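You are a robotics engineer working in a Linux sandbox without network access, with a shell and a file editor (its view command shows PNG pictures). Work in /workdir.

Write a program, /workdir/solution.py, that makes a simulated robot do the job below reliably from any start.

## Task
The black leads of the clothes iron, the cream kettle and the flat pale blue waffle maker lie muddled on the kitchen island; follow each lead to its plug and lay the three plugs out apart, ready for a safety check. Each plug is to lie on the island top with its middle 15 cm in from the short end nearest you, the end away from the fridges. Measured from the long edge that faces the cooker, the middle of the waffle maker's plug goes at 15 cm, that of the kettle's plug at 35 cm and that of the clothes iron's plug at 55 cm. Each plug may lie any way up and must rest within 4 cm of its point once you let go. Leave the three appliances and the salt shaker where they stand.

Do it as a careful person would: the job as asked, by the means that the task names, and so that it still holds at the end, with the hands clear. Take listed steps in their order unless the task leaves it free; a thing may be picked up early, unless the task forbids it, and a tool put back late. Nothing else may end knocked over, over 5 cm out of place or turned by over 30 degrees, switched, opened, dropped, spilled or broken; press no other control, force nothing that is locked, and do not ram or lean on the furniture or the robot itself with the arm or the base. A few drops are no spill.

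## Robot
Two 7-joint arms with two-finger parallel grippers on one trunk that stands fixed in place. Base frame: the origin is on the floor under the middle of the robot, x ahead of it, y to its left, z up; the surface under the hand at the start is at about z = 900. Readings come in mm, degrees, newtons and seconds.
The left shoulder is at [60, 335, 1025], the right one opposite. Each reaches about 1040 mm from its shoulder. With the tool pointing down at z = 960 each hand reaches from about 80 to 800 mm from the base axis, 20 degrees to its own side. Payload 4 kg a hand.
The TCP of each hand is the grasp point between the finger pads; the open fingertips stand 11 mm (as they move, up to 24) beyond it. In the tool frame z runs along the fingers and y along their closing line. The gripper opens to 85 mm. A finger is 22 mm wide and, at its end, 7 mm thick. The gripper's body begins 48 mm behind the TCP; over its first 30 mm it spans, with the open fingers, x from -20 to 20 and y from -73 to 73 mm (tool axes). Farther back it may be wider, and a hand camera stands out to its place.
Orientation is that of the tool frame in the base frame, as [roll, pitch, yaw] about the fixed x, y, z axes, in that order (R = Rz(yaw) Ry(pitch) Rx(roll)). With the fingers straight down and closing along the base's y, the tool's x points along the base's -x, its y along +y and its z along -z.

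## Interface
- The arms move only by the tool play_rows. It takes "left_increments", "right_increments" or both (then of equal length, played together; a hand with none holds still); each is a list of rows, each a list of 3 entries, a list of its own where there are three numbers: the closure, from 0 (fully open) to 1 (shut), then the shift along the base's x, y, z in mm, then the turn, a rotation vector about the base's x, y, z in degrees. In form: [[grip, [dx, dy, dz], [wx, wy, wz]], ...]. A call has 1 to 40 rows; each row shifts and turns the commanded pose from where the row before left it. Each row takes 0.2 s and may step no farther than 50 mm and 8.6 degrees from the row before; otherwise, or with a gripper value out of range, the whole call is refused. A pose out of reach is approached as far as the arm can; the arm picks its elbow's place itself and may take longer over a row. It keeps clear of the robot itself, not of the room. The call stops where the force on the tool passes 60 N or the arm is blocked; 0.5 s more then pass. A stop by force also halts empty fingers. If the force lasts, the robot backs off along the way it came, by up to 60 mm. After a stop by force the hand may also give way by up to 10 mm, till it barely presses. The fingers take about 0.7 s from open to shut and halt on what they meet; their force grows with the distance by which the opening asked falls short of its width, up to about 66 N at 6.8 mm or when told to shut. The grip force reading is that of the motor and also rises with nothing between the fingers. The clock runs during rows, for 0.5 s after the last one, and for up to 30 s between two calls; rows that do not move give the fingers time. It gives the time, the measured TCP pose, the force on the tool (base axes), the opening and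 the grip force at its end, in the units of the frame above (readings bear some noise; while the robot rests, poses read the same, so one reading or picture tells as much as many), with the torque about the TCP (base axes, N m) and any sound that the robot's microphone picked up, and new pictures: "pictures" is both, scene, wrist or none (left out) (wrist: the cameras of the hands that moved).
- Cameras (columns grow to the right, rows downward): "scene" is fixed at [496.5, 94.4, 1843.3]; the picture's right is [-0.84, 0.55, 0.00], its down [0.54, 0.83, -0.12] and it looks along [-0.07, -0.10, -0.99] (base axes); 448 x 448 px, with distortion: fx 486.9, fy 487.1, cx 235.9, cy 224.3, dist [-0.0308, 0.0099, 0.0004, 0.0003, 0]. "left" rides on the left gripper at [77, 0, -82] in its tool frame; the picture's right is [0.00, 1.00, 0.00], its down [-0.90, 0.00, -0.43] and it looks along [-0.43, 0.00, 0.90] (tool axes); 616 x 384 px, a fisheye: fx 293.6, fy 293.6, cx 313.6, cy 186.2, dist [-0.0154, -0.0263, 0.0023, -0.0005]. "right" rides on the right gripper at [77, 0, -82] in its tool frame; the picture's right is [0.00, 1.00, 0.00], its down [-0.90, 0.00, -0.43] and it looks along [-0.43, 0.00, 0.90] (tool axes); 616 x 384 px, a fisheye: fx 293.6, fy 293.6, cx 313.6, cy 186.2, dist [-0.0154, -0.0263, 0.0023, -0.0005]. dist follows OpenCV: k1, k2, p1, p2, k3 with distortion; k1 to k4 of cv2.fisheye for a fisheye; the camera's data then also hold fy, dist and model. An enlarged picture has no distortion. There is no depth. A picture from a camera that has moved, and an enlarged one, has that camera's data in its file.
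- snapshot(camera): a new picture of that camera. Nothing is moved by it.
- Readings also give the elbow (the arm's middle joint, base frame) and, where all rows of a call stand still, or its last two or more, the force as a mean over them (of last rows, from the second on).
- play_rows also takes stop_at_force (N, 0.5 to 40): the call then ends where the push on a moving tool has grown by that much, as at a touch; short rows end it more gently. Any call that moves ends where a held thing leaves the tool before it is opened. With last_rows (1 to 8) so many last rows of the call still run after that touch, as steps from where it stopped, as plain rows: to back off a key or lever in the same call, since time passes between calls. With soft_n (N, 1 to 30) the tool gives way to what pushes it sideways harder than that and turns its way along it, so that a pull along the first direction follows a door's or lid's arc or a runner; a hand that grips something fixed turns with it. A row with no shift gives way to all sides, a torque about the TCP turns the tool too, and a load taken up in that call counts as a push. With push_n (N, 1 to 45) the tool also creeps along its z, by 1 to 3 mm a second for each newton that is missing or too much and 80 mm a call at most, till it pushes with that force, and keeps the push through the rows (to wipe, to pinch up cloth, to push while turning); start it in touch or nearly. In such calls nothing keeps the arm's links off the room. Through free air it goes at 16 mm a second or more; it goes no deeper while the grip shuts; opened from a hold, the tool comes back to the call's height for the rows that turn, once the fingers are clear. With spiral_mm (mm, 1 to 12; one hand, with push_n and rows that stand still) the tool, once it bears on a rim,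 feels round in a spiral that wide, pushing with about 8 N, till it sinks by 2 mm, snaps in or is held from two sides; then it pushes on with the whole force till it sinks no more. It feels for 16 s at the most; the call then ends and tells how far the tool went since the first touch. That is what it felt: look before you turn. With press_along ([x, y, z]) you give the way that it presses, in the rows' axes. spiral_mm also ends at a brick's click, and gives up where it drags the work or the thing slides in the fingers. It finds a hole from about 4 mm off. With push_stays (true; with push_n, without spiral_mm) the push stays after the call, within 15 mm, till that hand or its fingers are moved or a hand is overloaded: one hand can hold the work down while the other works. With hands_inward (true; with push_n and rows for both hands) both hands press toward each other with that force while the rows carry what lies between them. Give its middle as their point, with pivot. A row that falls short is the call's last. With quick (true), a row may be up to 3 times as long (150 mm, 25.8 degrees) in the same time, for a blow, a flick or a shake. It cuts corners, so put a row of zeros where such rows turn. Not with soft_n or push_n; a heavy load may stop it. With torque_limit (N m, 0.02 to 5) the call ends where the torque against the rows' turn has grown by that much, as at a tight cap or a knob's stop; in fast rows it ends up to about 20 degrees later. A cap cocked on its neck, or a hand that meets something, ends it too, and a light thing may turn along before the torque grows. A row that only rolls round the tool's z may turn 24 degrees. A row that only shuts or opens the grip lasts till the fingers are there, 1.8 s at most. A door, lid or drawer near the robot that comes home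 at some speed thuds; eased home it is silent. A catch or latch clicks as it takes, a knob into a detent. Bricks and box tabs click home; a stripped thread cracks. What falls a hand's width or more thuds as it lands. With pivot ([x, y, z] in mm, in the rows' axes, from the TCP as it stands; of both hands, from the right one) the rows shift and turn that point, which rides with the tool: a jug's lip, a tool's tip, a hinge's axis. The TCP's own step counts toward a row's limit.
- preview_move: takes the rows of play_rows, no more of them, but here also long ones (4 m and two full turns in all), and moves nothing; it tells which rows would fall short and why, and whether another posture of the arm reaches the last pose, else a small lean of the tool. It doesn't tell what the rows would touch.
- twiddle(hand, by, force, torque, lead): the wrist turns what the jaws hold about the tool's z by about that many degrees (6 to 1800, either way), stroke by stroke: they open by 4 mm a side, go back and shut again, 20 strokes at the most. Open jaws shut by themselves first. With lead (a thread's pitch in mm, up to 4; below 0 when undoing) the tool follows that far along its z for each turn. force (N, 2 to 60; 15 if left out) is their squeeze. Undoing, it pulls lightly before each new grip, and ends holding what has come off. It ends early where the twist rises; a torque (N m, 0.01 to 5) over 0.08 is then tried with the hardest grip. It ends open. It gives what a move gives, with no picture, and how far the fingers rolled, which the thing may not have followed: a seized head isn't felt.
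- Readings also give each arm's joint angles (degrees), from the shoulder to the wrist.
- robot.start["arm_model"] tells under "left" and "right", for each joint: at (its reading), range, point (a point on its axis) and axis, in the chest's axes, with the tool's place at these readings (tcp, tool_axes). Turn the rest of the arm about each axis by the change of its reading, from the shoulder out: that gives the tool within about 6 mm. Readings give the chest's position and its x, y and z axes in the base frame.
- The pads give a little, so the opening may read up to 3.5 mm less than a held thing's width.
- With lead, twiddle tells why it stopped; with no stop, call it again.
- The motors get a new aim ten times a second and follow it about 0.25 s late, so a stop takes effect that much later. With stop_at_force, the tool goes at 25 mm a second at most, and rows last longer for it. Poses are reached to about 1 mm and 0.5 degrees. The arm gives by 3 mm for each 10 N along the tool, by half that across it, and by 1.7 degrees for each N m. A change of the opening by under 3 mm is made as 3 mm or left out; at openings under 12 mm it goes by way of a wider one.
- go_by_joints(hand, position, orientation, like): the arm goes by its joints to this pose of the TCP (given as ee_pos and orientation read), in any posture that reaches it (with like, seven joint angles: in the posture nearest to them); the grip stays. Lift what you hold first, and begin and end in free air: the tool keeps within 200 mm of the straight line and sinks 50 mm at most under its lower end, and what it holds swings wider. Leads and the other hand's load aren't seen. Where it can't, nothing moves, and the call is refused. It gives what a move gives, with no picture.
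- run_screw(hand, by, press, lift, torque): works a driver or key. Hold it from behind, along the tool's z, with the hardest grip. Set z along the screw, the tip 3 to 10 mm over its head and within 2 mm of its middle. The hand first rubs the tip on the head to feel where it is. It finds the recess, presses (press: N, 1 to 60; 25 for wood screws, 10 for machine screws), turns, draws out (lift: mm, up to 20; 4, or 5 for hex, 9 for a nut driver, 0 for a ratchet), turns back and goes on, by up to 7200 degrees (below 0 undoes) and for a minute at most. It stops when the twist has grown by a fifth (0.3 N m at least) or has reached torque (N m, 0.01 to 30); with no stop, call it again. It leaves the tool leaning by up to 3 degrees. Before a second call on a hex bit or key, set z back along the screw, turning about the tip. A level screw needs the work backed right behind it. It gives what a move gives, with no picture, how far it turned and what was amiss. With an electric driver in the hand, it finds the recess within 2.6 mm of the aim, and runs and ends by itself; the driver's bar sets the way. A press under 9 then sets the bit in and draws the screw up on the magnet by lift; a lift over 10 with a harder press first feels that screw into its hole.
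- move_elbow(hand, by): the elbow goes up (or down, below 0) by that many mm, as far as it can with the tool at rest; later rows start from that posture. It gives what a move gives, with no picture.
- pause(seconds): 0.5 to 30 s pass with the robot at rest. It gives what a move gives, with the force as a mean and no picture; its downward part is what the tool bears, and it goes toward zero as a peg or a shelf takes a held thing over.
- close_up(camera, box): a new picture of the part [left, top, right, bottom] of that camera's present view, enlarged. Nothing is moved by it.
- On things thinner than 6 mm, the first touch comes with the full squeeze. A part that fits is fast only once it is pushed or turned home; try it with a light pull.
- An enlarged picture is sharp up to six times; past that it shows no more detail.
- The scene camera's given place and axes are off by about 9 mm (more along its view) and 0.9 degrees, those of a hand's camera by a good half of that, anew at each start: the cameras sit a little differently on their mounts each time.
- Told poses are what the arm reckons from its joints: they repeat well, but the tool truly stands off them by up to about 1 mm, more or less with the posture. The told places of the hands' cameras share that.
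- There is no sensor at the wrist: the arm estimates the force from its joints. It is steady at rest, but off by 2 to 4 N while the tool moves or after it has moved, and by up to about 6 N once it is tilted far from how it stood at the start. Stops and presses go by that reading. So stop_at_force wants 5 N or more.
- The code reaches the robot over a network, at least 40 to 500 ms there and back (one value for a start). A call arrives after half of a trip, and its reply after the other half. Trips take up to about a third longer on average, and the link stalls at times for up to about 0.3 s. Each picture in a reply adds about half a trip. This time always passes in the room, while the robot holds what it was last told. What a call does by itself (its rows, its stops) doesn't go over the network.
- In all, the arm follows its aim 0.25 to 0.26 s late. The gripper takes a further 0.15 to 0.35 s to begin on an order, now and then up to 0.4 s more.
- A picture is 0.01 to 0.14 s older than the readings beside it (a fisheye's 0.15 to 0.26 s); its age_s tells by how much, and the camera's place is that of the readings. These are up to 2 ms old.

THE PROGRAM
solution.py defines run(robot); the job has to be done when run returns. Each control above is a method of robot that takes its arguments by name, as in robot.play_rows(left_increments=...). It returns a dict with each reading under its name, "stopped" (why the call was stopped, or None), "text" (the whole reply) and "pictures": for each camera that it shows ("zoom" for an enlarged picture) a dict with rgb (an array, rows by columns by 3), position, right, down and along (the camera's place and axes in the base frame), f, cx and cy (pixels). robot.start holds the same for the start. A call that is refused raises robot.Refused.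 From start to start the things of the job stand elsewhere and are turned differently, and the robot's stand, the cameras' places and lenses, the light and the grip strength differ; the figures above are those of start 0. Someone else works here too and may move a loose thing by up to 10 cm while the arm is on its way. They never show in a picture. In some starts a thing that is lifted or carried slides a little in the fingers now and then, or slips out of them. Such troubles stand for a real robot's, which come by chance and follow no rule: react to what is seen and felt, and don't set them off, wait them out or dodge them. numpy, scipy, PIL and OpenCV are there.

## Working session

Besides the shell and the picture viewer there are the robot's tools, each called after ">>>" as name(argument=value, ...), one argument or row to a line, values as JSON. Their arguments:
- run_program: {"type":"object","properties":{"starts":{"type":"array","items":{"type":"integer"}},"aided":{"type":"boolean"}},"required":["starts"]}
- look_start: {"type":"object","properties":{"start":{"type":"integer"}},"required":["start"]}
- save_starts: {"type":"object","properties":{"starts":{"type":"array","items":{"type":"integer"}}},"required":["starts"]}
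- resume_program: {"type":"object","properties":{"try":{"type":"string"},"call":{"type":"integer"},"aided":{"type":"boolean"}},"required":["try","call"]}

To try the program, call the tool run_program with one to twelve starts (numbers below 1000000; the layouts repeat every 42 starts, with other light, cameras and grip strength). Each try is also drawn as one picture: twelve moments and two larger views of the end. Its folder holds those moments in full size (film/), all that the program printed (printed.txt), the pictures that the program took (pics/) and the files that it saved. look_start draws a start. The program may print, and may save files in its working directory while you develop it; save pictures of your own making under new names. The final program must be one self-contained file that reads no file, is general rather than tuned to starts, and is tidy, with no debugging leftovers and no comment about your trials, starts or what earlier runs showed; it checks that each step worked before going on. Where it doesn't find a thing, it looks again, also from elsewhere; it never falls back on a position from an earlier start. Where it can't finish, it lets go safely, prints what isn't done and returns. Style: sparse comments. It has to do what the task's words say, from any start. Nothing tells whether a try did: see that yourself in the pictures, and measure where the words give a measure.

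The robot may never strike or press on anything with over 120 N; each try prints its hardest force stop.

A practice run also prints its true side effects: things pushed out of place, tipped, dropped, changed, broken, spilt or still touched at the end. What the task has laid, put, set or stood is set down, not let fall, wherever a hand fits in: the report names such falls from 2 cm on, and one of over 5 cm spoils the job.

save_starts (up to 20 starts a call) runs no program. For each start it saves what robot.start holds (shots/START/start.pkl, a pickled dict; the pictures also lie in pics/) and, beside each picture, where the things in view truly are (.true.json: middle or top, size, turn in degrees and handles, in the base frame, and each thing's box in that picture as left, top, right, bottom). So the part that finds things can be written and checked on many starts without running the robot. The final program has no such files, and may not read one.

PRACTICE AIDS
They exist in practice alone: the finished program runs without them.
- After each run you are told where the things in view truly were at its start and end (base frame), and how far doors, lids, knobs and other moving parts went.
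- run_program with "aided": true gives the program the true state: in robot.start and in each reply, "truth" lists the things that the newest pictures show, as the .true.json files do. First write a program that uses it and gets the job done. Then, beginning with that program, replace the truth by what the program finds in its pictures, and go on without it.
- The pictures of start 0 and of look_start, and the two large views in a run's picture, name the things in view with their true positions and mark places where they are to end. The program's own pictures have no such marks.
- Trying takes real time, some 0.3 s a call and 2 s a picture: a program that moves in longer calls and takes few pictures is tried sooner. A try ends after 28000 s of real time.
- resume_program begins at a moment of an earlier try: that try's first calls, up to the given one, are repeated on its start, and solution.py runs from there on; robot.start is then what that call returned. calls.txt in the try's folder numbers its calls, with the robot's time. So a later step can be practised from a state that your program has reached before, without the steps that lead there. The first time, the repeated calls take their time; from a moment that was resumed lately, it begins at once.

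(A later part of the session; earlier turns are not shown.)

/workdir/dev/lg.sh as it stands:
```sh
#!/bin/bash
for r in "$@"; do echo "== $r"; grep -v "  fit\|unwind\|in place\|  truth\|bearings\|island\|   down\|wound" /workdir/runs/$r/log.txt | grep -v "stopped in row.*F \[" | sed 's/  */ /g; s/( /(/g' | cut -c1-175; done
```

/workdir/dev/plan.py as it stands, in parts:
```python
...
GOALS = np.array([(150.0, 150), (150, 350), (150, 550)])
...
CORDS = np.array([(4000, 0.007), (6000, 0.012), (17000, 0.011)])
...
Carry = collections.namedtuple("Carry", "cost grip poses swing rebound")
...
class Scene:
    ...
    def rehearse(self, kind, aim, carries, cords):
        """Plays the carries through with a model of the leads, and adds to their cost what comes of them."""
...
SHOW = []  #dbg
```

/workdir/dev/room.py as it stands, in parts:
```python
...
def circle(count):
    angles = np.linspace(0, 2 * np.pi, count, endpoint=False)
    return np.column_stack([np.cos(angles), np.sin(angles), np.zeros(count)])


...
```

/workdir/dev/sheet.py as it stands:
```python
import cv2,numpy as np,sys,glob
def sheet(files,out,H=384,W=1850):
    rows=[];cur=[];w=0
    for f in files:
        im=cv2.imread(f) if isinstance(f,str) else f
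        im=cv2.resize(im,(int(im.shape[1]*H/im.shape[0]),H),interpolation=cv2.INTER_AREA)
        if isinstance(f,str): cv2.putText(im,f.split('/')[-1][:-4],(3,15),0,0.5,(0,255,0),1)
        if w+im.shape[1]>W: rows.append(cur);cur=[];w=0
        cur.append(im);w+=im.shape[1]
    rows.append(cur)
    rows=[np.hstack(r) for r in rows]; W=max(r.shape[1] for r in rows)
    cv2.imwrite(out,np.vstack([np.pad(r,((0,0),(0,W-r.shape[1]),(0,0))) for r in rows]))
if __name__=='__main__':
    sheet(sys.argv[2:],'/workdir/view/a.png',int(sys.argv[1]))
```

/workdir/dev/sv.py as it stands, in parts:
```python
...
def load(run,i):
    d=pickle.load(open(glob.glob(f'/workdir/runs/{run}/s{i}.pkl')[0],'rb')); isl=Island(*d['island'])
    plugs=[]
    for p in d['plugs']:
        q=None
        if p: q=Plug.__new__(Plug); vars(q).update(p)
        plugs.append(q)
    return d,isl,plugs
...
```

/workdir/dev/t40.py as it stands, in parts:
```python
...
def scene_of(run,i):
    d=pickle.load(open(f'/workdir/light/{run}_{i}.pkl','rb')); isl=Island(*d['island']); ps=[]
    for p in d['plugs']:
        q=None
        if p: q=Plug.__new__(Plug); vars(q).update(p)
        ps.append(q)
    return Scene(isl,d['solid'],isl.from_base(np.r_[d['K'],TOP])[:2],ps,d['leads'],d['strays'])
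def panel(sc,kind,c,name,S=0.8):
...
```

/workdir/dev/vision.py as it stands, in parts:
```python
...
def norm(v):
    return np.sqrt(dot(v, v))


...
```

```bash
cd /workdir/dev; ./lg.sh 015_start27 | cut -c1-190; python sv.py 015_start27 0 1 2 3 4 5 6 7 8 9 10
```

```text
== 015_start27
SURVEY 0 margin 22 | [288. 198.] m3 L365 e0 y0 t4/3 | [267. 393.] m3 L330 e1 y0 t11/10 | [181. 443.] m1 L165 e0 y0 t2/1 strays 348
MOVE I home score 85 effort [0. 7. 0.] way [181. 443. 150. 550.]
 cost 3 left [635. 55. 939. 313. -8. -6.] width 36 swing [0. 0. 0. 0.3 0. 0.3 0. 0. ] reb False
 grip 36.5 w(287, 199, 21) y 177 t 3 k(266, 394, 21) y 173 t 10 i(181, 444, 21) y -3 t 1 [146. 125. 110.] t65 
 peak w(287, 199, 21) y 177 t 3 k(266, 394, 21) y 173 t 10 i(150, 553, 51) y -3 t 1 [146. 125. 3.] t72 
 over w(287, 199, 21) y 177 t 3 k(266, 394, 21) y 173 t 10 i(150, 551, 51) y -3 t 1 [146. 125. 2.] t72 
 set z940 w(287, 199, 21) y 177 t 3 k(266, 394, 21) y 173 t 10 i(150, 551, 22) y -3 t 1 [146. 125. 2.] t75 
 free w(287, 199, 21) y 177 t 3 k(266, 394, 21) y 173 t 10 i(149, 551, 21) y -2 t 6 [146. 125. 2.] t80 
SURVEY 1 margin 55 | [288. 199.] m3 L430 e0 y1 t3/3 | [267. 393.] m2 L325 e1 y0 t11/10 | [148. 548.] m15 L130 e2 y0 t13/6 strays 371
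MOVE K home score 72 effort [0. 3. 5.] way [269. 393. 150. 350.]
 cost 162 right [661. -41. 938. -51. -16. -12.] width 36 swing [ 4.6 -51.5 -4.7 0.4 -33.9 0.4 47.6 -107.1] reb [ 1. 20. 14.]
 grip 36.0 w(287, 199, 21) y 177 t 3 k(267, 394, 21) y 173 t 10 i(149, 551, 21) y -2 t 6 [146. 125. 2.] t140 
 peak w(297, 171, 21) y-170 t 54 k(94, 348, 48) y 146 t 15 i(149, 551, 21) y -2 t 6 [149. 55. 2.] t155 {'kettle lid': 67, 'kettle': 74, 'kettle base': 69, 'kettle switch': 85}
 over w(297, 171, 21) y-170 t 54 k(127, 350, 48) y 141 t 15 i(149, 551, 21) y -2 t 6 [149. 22. 2.] t157 {'kettle lid': 67, 'kettle': 74, 'kettle base': 69, 'kettle switch': 85
 set z941 w(297, 171, 21) y-170 t 54 k(127, 350, 21) y 141 t 15 i(149, 551, 21) y -2 t 6 [149. 22. 2.] t160 {'kettle lid': 67, 'kettle': 74, 'kettle base': 69, 'kettle switch'
 free w(297, 171, 21) y-170 t 54 k(142, 336, 21) y-179 t 2 i(149, 551, 21) y -2 t 6 [149. 15. 2.] t165 {'kettle lid': 67, 'kettle': 74, 'kettle base': 69, 'kettle switch': 85}
SURVEY 2 margin 38 | [298. 171.] m18 L80 e0 y-2 t54/54 | [142. 335.] m4 L340 e1 y-1 t2/2 | [148. 548.] m8 L130 e2 y-1 t13/6 strays 301
MOVE W ASIDE score 96 effort [30. 0. 2.] way [304. 165. 212. 332. 261. 499.]
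 cost 11460 right [ 496. -223. 944. -61. -5. -46.] width 36 swing [ 7.7 -11.7 24.7 0.3 16.5 0.4 -32.2 34.8] reb [ -9. 68. -266.]
 grip 38.8 w(297, 171, 21) y-170 t 54 k(142, 336, 21) y-179 t 2 i(149, 551, 21) y -2 t 6 [149. 15. 2.] t226 {'kettle lid': 67, 'kettle': 74, 'kettle base': 69, 'kettle switch'
 peak w(267, 521, 51) y-163 t 33 k(209, 458, 22) y-130 t 11 i(149, 551, 21) y -2 t 6 [389. 124. 2.] t245 {'kettle lid': 52, 'kettle': 49, 'kettle base': 58, 'kettle switch': 4
 over w(272, 506, 54) y-170 t 35 k(209, 454, 21) y-138 t 8 i(149, 551, 21) y -2 t 6 [377. 121. 2.] t247 {'kettle lid': 52, 'kettle': 49, 'kettle base': 58, 'kettle switch': 40
 set z953 w(271, 505, 23) y-170 t 35 k(204, 449, 20) y-140 t 31 i(149, 551, 21) y -2 t 6 [376. 114. 2.] t249 {'kettle lid': 52, 'kettle': 49, 'kettle base': 57, 'kettle switch
 free w(258, 504, 73) y 134 t 71 k(201, 488, 19) y-128 t 42 i(149, 551, 21) y -2 t 6 [371. 147. 2.] t255 {'kettle lid': 52, 'kettle': 49, 'kettle base': 57, 'kettle switch': 4
SURVEY 3 margin 81 | [255. 517.] m14 L430 e0 y1 t55/55 | [224. 462.] m10 L325 e1 y-2 t44/43 | [148. 548.] m14 L130 e2 y0 t13/6 strays 300
MOVE W home score 149 effort [26. 21. 5.] way [252. 510. 299. 439. 150. 150.]
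 cost 196 left [747. 26. 945. 302. -17. -11.] width 11 swing [-13.3 72.6 -90.7 0.1 -19.2 0.5 -60.1 -14.5] reb [ 1. -21. 8.]
 grip 4.5 w(252, 510, 21) y-158 t 54 k(224, 464, 20) y 167 t 43 i(149, 551, 21) y -2 t 6 [375. 136. 2.] t314 {'kettle lid': 52, 'kettle': 49, 'kettle base': 57, 'kettle switch
 free w(255, 519, 21) y-174 t 55 k(225, 464, 19) y 162 t 42 i(149, 551, 21) y -2 t 6 [385. 137. 2.] t321 {'kettle lid': 52, 'kettle': 49, 'kettle base': 57, 'kettle switch': 4
 FAILED take
SURVEY 4 margin 122 | [256. 520.] m14 L410 e0 y2 t56/55 | [225. 463.] m9 L330 e0 y0 t43/42 | [148. 549.] m4 L130 e1 y-1 t10/6 strays 211
MOVE K home score 120 effort [37. 17. 2.] way [219. 463. 150. 350.]
 cost 192 left [673. 50. 937. 104. -35. -15.] width 36 swing [ 71.2 45.2 -96.4 0.2 114.4 0.2 21.4 19.1] reb [-31. -2. 17.]
 grip 40.0 w(255, 519, 21) y-174 t 55 k(225, 464, 19) y 160 t 42 i(149, 551, 21) y -2 t 6 [385. 137. 2.] t383 {'kettle lid': 52, 'kettle': 49, 'kettle base': 57, 'kettle switc
 peak w(255, 519, 21) y-174 t 55 k(198, 253, 49) y -25 t 6 i(149, 551, 21) y -2 t 6 [385. 108. 2.] t397 {'kettle lid': 52, 'kettle': 49, 'kettle base': 58, 'kettle switch': 40
 over w(255, 519, 21) y-174 t 55 k(161, 327, 51) y -97 t 6 i(149, 551, 21) y -2 t 6 [385. 25. 2.] t402 {'kettle lid': 52, 'kettle': 49, 'kettle base': 58, 'kettle switch': 40}
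 set z950 w(255, 519, 21) y-174 t 55 k(161, 326, 22) y -97 t 6 i(149, 551, 21) y -2 t 6 [385. 26. 2.] t404 {'kettle lid': 52, 'kettle': 49, 'kettle base': 58, 'kettle switch':
 free w(255, 519, 21) y-174 t 55 k(164, 361, 21) y-136 t 12 i(149, 551, 21) y -2 t 6 [385. 18. 2.] t410 {'kettle lid': 52, 'kettle': 49, 'kettle base': 58, 'kettle switch': 40
SURVEY 5 margin 112 | [255. 520.] m14 L395 e0 y1 t56/55 | [164. 360.] m1 L330 e0 y0 t11/12 | [148. 548.] m8 L130 e2 y-1 t15/6 strays 280
MOVE W home score 56 effort [37. 2. 9.] way [252. 512. 81. 382. 150. 150.]
 cost 123 left [741. 52. 941. 130. -40. -5.] width 23 swing [-29.2 120. -33.5 0. 0.6 0.4 -14. -21.4] reb [ 1. -11. -5.]
 grip 24.0 w(250, 519, 22) y-152 t 69 k(164, 361, 21) y-136 t 12 i(149, 551, 21) y -2 t 6 [383. 18. 2.] t474 {'kettle lid': 52, 'kettle': 49, 'kettle base': 58, 'kettle switch
 peak w(264, 119, 52) y-175 t 69 k(216, 235, 29) y -35 t140 i(149, 551, 21) y -2 t 6 [118. 132. 2.] t500 {'kettle lid': 50, 'kettle': 48, 'kettle base': 55, 'kettle switch': 4
 over w(144, 150, 55) y-146 t 70 k(196, 249, 26) y -28 t111 i(149, 551, 21) y -2 t 6 [ 5. 110. 2.] t505 {'kettle lid': 50, 'kettle': 48, 'kettle base': 55, 'kettle switch': 43
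 set z944 w(144, 150, 23) y-146 t 70 k(195, 252, 29) y -38 t137 i(149, 551, 21) y -2 t 6 [ 5. 107. 2.] t508 {'kettle lid': 50, 'kettle': 48, 'kettle base': 55, 'kettle switch'
 free w(132, 180, 19) y-124 t 67 k(178, 266, 25) y -35 t105 i(149, 551, 21) y -2 t 6 [35. 88. 2.] t514 {'kettle lid': 50, 'kettle': 48, 'kettle base': 55, 'kettle switch': 43}
SURVEY 6 margin 90 | [129. 172.] m39 L385 e8 y-4 t67/67 | [186. 260.] m44 L320 e9 y-179 t70/105 | [148. 547.] m15 L130 e3 y-1 t16/6 strays 315
MOVE K home score 114 effort [2. 5. 9.] way [186. 260. 150. 350.]
 cost 90 left [508. -75. 932. 280. -20. -3.] width 36 swing [-110. 3.5 13.8 0.5 -125.7 0.5 20.7 11.1] reb [48. 13. -4.]
 grip 36.0 w(134, 182, 19) y-123 t 68 k(178, 266, 25) y -35 t105 i(149, 551, 21) y -2 t 6 [36. 88. 2.] t592 {'kettle lid': 50, 'kettle': 48, 'kettle base': 55, 'kettle switch'
 peak w(113, 265, 18) y-128 t 70 k(157, 349, 46) y 91 t130 i(149, 551, 21) y -2 t 6 [121. 8. 2.] t608 {'kettle lid': 50, 'kettle': 48, 'kettle base': 55, 'kettle switch': 43}
 over w(113, 265, 18) y-128 t 70 k(170, 366, 49) y-160 t147 i(149, 551, 21) y -2 t 6 [121. 26. 2.] t614 {'kettle lid': 50, 'kettle': 48, 'kettle base': 55, 'kettle switch': 43
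 set z946 w(113, 265, 18) y-128 t 70 k(171, 366, 29) y-160 t147 i(149, 551, 21) y -2 t 6 [121. 27. 2.] t616 {'kettle lid': 50, 'kettle': 48, 'kettle base': 55, 'kettle switch'
 free w(113, 266, 18) y-128 t 70 k(183, 377, 20) y-129 t 90 i(149, 551, 21) y -2 t 6 [122. 43. 2.] t621 {'kettle lid': 50, 'kettle': 48, 'kettle base': 55, 'kettle switch': 43
SURVEY 7 margin 83 | [107. 269.] m24 L10 e8 y-1 t71/70 | [178. 368.] m33 L320 e9 y0 t89/90 | [148. 547.] m16 L130 e3 y0 t18/6 strays 331
MOVE W home score 43 effort [29. 28. 9.] way [107. 269. 150. 150.]
 cost 32 right [ 474. -19. 936. -173. 18. 2.] width 23 swing [ 0. 74.5 -29.2 0.3 0. 0.3 0. 0. ] reb False
 grip 24.0 w(113, 264, 18) y-129 t 72 k(183, 377, 20) y-129 t 90 i(149, 551, 21) y -2 t 6 [120. 43. 2.] t678 {'kettle lid': 50, 'kettle': 48, 'kettle base': 55, 'kettle switch
 peak w(229, 117, 51) y-141 t 72 k(183, 377, 20) y-129 t 90 i(149, 551, 21) y -2 t 6 [86. 43. 2.] t688 {'kettle lid': 50, 'kettle': 48, 'kettle base': 55, 'kettle switch': 43}
 over w(178, 136, 51) y-149 t 72 k(183, 377, 20) y-129 t 90 i(149, 551, 21) y -2 t 6 [31. 43. 2.] t691 {'kettle lid': 50, 'kettle': 48, 'kettle base': 55, 'kettle switch': 43}
 set z941 w(177, 137, 20) y-149 t 72 k(183, 377, 20) y-129 t 90 i(149, 551, 21) y -2 t 6 [30. 43. 2.] t694 {'kettle lid': 50, 'kettle': 48, 'kettle base': 55, 'kettle switch':
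 free w(185, 114, 20) y-104 t 74 k(183, 377, 20) y-129 t 90 i(149, 551, 21) y -2 t 6 [50. 43. 2.] t699 {'kettle lid': 50, 'kettle': 48, 'kettle base': 55, 'kettle switch': 43}
SURVEY 8 margin 119 | [184. 105.] m38 L395 e8 y1 t77/74 | [178. 368.] m45 L320 e9 y-177 t88/90 | [148. 549.] m8 L130 e2 y-1 t10/6 strays 292
MOVE W home score 16 effort [ 3. 28. 7.] way [184. 105. 150. 150.]
 cost 84 left [ 396. -189. 937. 211. 19. -24.] width 36 swing [-20.7 -14.5 4.8 0.1 -8.1 0.4 -12.4 3.7] reb [-13. 8. -5.]
 grip 36.0 w(185, 114, 21) y-103 t 74 k(183, 377, 20) y-129 t 90 i(149, 551, 21) y -2 t 6 [50. 43. 2.] t770 {'kettle lid': 50, 'kettle': 48, 'kettle base': 55, 'kettle switch'
 peak w(140, 161, 52) y-133 t 44 k(183, 377, 20) y-129 t 90 i(149, 551, 21) y -2 t 6 [15. 43. 2.] t776 {'kettle lid': 50, 'kettle': 48, 'kettle base': 55, 'kettle switch': 43}
 over w(149, 159, 51) y-112 t 44 k(183, 377, 20) y-129 t 90 i(149, 551, 21) y -2 t 6 [ 9. 43. 2.] t778 {'kettle lid': 50, 'kettle': 48, 'kettle base': 55, 'kettle switch': 43}
 set z936 w(150, 160, 16) y-112 t 45 k(183, 377, 20) y-129 t 90 i(149, 551, 21) y -2 t 6 [10. 43. 2.] t780 {'kettle lid': 50, 'kettle': 48, 'kettle base': 55, 'kettle switch':
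 free w(150, 158, 19) y-122 t 60 k(183, 377, 20) y-129 t 90 i(149, 551, 21) y -2 t 6 [ 9. 43. 2.] t786 {'kettle lid': 50, 'kettle': 48, 'kettle base': 55, 'kettle switch': 43}
SURVEY 9 margin 140 | [148. 150.] m32 L445 e8 y-4 t60/60 | [178. 368.] m37 L325 e9 y-179 t89/90 | [148. 547.] m17 L130 e3 y0 t15/6 strays 239
MOVE K home score 97 effort [ 0. 28. 7.] way [178. 368. 150. 350.]
 cost 150 left [583. 7. 947. 7. -10. 9.] width 36 swing [ 75.1 -35.2 -3.5 0.4 68.8 0.3 -10.1 3.9] reb [-17. -0. 20.]
 grip 38.5 w(150, 158, 19) y-122 t 60 k(183, 377, 20) y-129 t 90 i(149, 551, 21) y -2 t 6 [ 9. 43. 2.] t858 {'kettle lid': 50, 'kettle': 48, 'kettle base': 55, 'kettle switch'
 peak w(150, 158, 19) y-122 t 60 k(106, 345, 55) y 15 t 91 i(149, 551, 21) y -2 t 6 [ 9. 44. 2.] t869 {'kettle lid': 50, 'kettle': 48, 'kettle base': 55, 'kettle switch': 43}
 over w(150, 158, 19) y-122 t 60 k(130, 359, 55) y -59 t 90 i(149, 551, 21) y -2 t 6 [ 9. 21. 2.] t875 {'kettle lid': 50, 'kettle': 48, 'kettle base': 55, 'kettle switch': 43}
 set z949 w(150, 158, 19) y-122 t 60 k(130, 359, 21) y -59 t 90 i(149, 551, 21) y -2 t 6 [ 9. 21. 2.] t877 {'kettle lid': 50, 'kettle': 48, 'kettle base': 55, 'kettle switch':
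 free w(150, 158, 19) y-122 t 60 k(135, 361, 20) y -80 t 90 i(149, 551, 21) y -2 t 6 [ 9. 18. 2.] t883 {'kettle lid': 50, 'kettle': 48, 'kettle base': 55, 'kettle switch': 43}
SURVEY 10 margin 111 | [147. 151.] m33 L380 e7 y-4 t60/60 | [137. 350.] m33 L325 e10 y-176 t89/90 | [148. 548.] m8 L130 e2 y-1 t12/6 strays 285
FINAL w(150, 158, 19) y-122 t 60 k(135, 361, 20) y -80 t 90 i(149, 551, 21) y -2 t 6 [ 9. 18. 2.] t934 {'kettle lid': 50, 'kettle': 48, 'kettle base': 55, 'kettle switch': 43}
```

View /workdir/view/a.png

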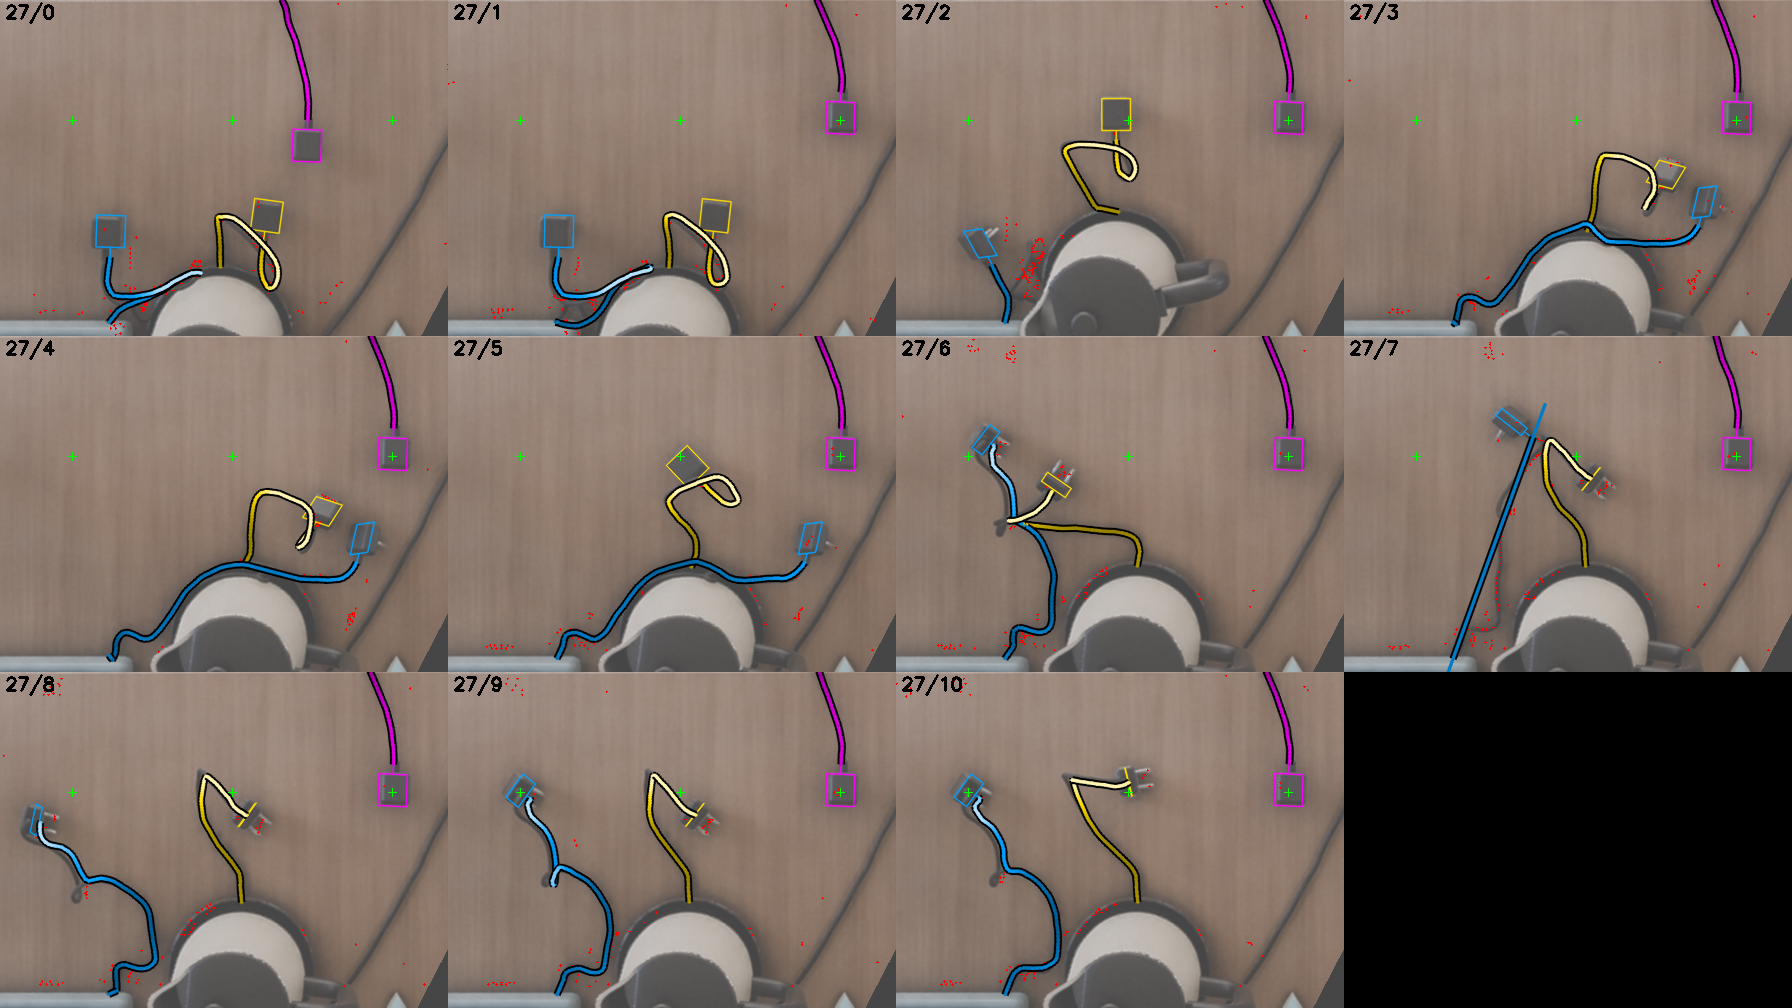

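```bash
cd /workdir/dev; cat > lite.py <<'EOF'
"""light copies straight from the recorded surveys"""
import sys,pickle,glob,os
for run in sys.argv[1:]:
    run=os.path.basename(run.rstrip('/'))
    for f in glob.glob(f'/workdir/runs/{run}/s*.pkl'):
        d=pickle.load(open(f,'rb')); d.pop('pics'); pickle.dump(d,open(f'/workdir/light/{run}_{os.path.basename(f)[1:-4]}.pkl','wb'))
EOF
python lite.py ../runs/015*; cat > t42.py <<'EOF'
"""replay executed moves in the model: predicted vs real"""
from t40 import *
import glob
N=['waffle iron plug','kettle base plug','iron plug']
out=[]
for run in sys.argv[1:]:
  run=os.path.basename(run) if 0 else run.split('/')[-1]
  for i in range(1,40):
    try: d=pickle.load(open(f'/workdir/light/{run}_{i}.pkl','rb'))
    except FileNotFoundError: break
    a=d['act']; sc=scene_of(run,i-1); s1=scene_of(run,i)
    if not a or a['kind']==2 or not sc.plugs[a['kind']].traced: continue
    st={s[0]:s for s in a['stages']}; k=a['kind']
    if 'set' not in st: continue
    plan.SHOW[:]=[0]; c=sc.rehearse(k,GOALS[k],[Carry(0,None,a['poses'],a['swing'],None)],CORDS)[0]
    im,msg=panel(sc,k,c,f'{run[9:]}/{i} '+'WK'[k],.66)
    for p in s1.plugs[:2]:
        if p: cv2.polylines(im,[np.int32((np.vstack([p.centre,p.lead])[:,1::-1]+10)*.66*8)],False,(0,0,0),1,cv2.LINE_AA,3); cv2.circle(im,np.int32((p.centre[1::-1]+10)*.66*8),60,(0,0,0),1,cv2.LINE_AA,3)
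    out.append(im); T=lambda s:np.array(st[s][2][N[k]]['centre'])
    print(run[9:],i,'WK'[k],msg,'real reb %.0f'%norm(T('free')-T('set')),'kettle moved %.0f'%norm(s1.kettle-sc.kettle))
sheet(out,'/workdir/view/a.png',290,1850)
EOF
export OMP_NUM_THREADS=1 OPENBLAS_NUM_THREADS=1; python t42.py ../runs/015*
```

```text
17 2 W sim [82. 80. 82.] tug [0.7 0.9 1.8] reb [3. 4. 4.] real reb 20 kettle moved 0
17 4 K sim [54. 45. 54.] tug [1.  1.9 4.5] reb [ 2. 12. 12.] real reb 25 kettle moved 0
17 5 K sim [50. 52. 64.] tug [2.3 2.9 4.4] reb [ 5. 26. 29.] real reb 3 kettle moved 0
17 6 K sim [59. 65. 90.] tug [3. 4. 7.] reb [ 7. 20. 35.] real reb 8 kettle moved 1
17 7 K sim [52. 73. 90.] tug [2.7 3.5 6.6] reb [14. 28. 31.] real reb 10 kettle moved 1
17 8 K sim [150. 166. 199.] tug [ 3.7  8.6 15.7] reb [ 5. 54. 82.] real reb 45 kettle moved 3
17 9 K sim [33. 35. 45.] tug [1.3 1.8 4.5] reb [10. 13. 14.] real reb 45 kettle moved 1
17 10 K sim [115. 118. 129.] tug [1.5 2.  5.1] reb [ 4. 13. 32.] real reb 27 kettle moved 1
17 11 K sim [24. 22. 42.] tug [1.3 2.  5.2] reb [ 8. 10. 15.] real reb 27 kettle moved 2
19 1 W sim [48. 43. 48.] tug [0.8 1.2 2.4] reb [ 1.  8. 19.] real reb 0 kettle moved 0
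19 2 K sim [14. 14. 26.] tug [1.4 1.3 1.9] reb [ 1.  2. 16.] real reb 1 kettle moved 1
20 2 K sim [76. 77. 91.] tug [0.9 1.2 2.3] reb [ 2.  3. 19.] real reb 2 kettle moved 0
20 3 W sim [27. 26. 43.] tug [1.  1.5 3. ] reb [ 4. 13. 25.] real reb 55 kettle moved 0
20 4 W sim [150. 143. 147.] tug [1.  1.7 3.7] reb [  7.  39. 152.] real reb 97 kettle moved 1
20 5 W sim [ 56.  69. 133.] tug [ 1.8  3.9 10.2] reb [10. 16. 51.] real reb 108 kettle moved 1
20 6 W sim [41. 35. 38.] tug [0.9 1.1 2.2] reb [ 5.  2. 40.] real reb 6 kettle moved 0
24 1 W sim [48. 45. 87.] tug [0.9 1.4 2. ] reb [ 1.  9. 48.] real reb 2 kettle moved 1
24 3 K sim [10. 10. 13.] tug [0.7 1.  2.4] reb [5. 4. 8.] real reb 1 kettle moved 1
27 2 K sim [134. 134. 167.] tug [1.6 3.2 8.3] reb [ 0. 32. 36.] real reb 20 kettle moved 69
27 3 W sim [ 9150.  7939. 17536.] tug [1800.1 1558.7 3477.5] reb [276. 271. 269.] real reb 52 kettle moved 36
27 5 K sim [160. 152. 166.] tug [1.1 1.3 2.6] reb [ 3. 16. 40.] real reb 35 kettle moved 1
27 6 W sim [ 95.  97. 104.] tug [1.4 3.4 4.8] reb [ 6. 24. 33.] real reb 33 kettle moved 3
27 7 K sim [64. 64. 80.] tug [1.2 1.5 3.6] reb [14.  9. 20.] real reb 18 kettle moved 0
27 9 W sim [54. 56. 60.] tug [0.7 0.8 1.4] reb [3. 5. 9.] real reb 3 kettle moved 1
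27 10 K sim [82. 79. 95.] tug [1.  1.2 2.3] reb [10.  6. 32.] real reb 5 kettle moved 1
29 2 W sim [ 90.  83. 118.] tug [2.5 4.3 9. ] reb [ 9. 15. 27.] real reb 32 kettle moved 1
29 3 K sim [ 64.  61. 119.] tug [1.1 1.6 3.3] reb [ 8. 12. 60.] real reb 18 kettle moved 0
29 4 W sim [23. 25. 68.] tug [1.3 2.2 4.6] reb [ 3. 13. 33.] real reb 20 kettle moved 0
29 5 K sim [46. 51. 72.] tug [1.1 1.3 2.5] reb [ 2. 12. 29.] real reb 7 kettle moved 1
29 6 W sim [29. 34. 58.] tug [1.2 2.2 5.3] reb [ 3. 14. 24.] real reb 19 kettle moved 1
5 2 K sim [118. 101. 100.] tug [0.8 1.1 2.5] reb [ 4. 22. 24.] real reb 13 kettle moved 0
5 4 W sim [181. 193. 266.] tug [ 2.1  4.  10.9] reb [ 13.  11. 141.] real reb 62 kettle moved 0
5 5 W sim [ 48.  56. 104.] tug [0.7 1.  2.1] reb [13. 24. 83.] real reb 27 kettle moved 0
5 11 W sim [187. 192. 222.] tug [1.6 3.2 7.8] reb [  5.  75. 101.] real reb 101 kettle moved 0
5 12 W sim [ 66.  95. 161.] tug [ 2.6  4.6 10.7] reb [13. 35. 97.] real reb 17 kettle moved 2
```

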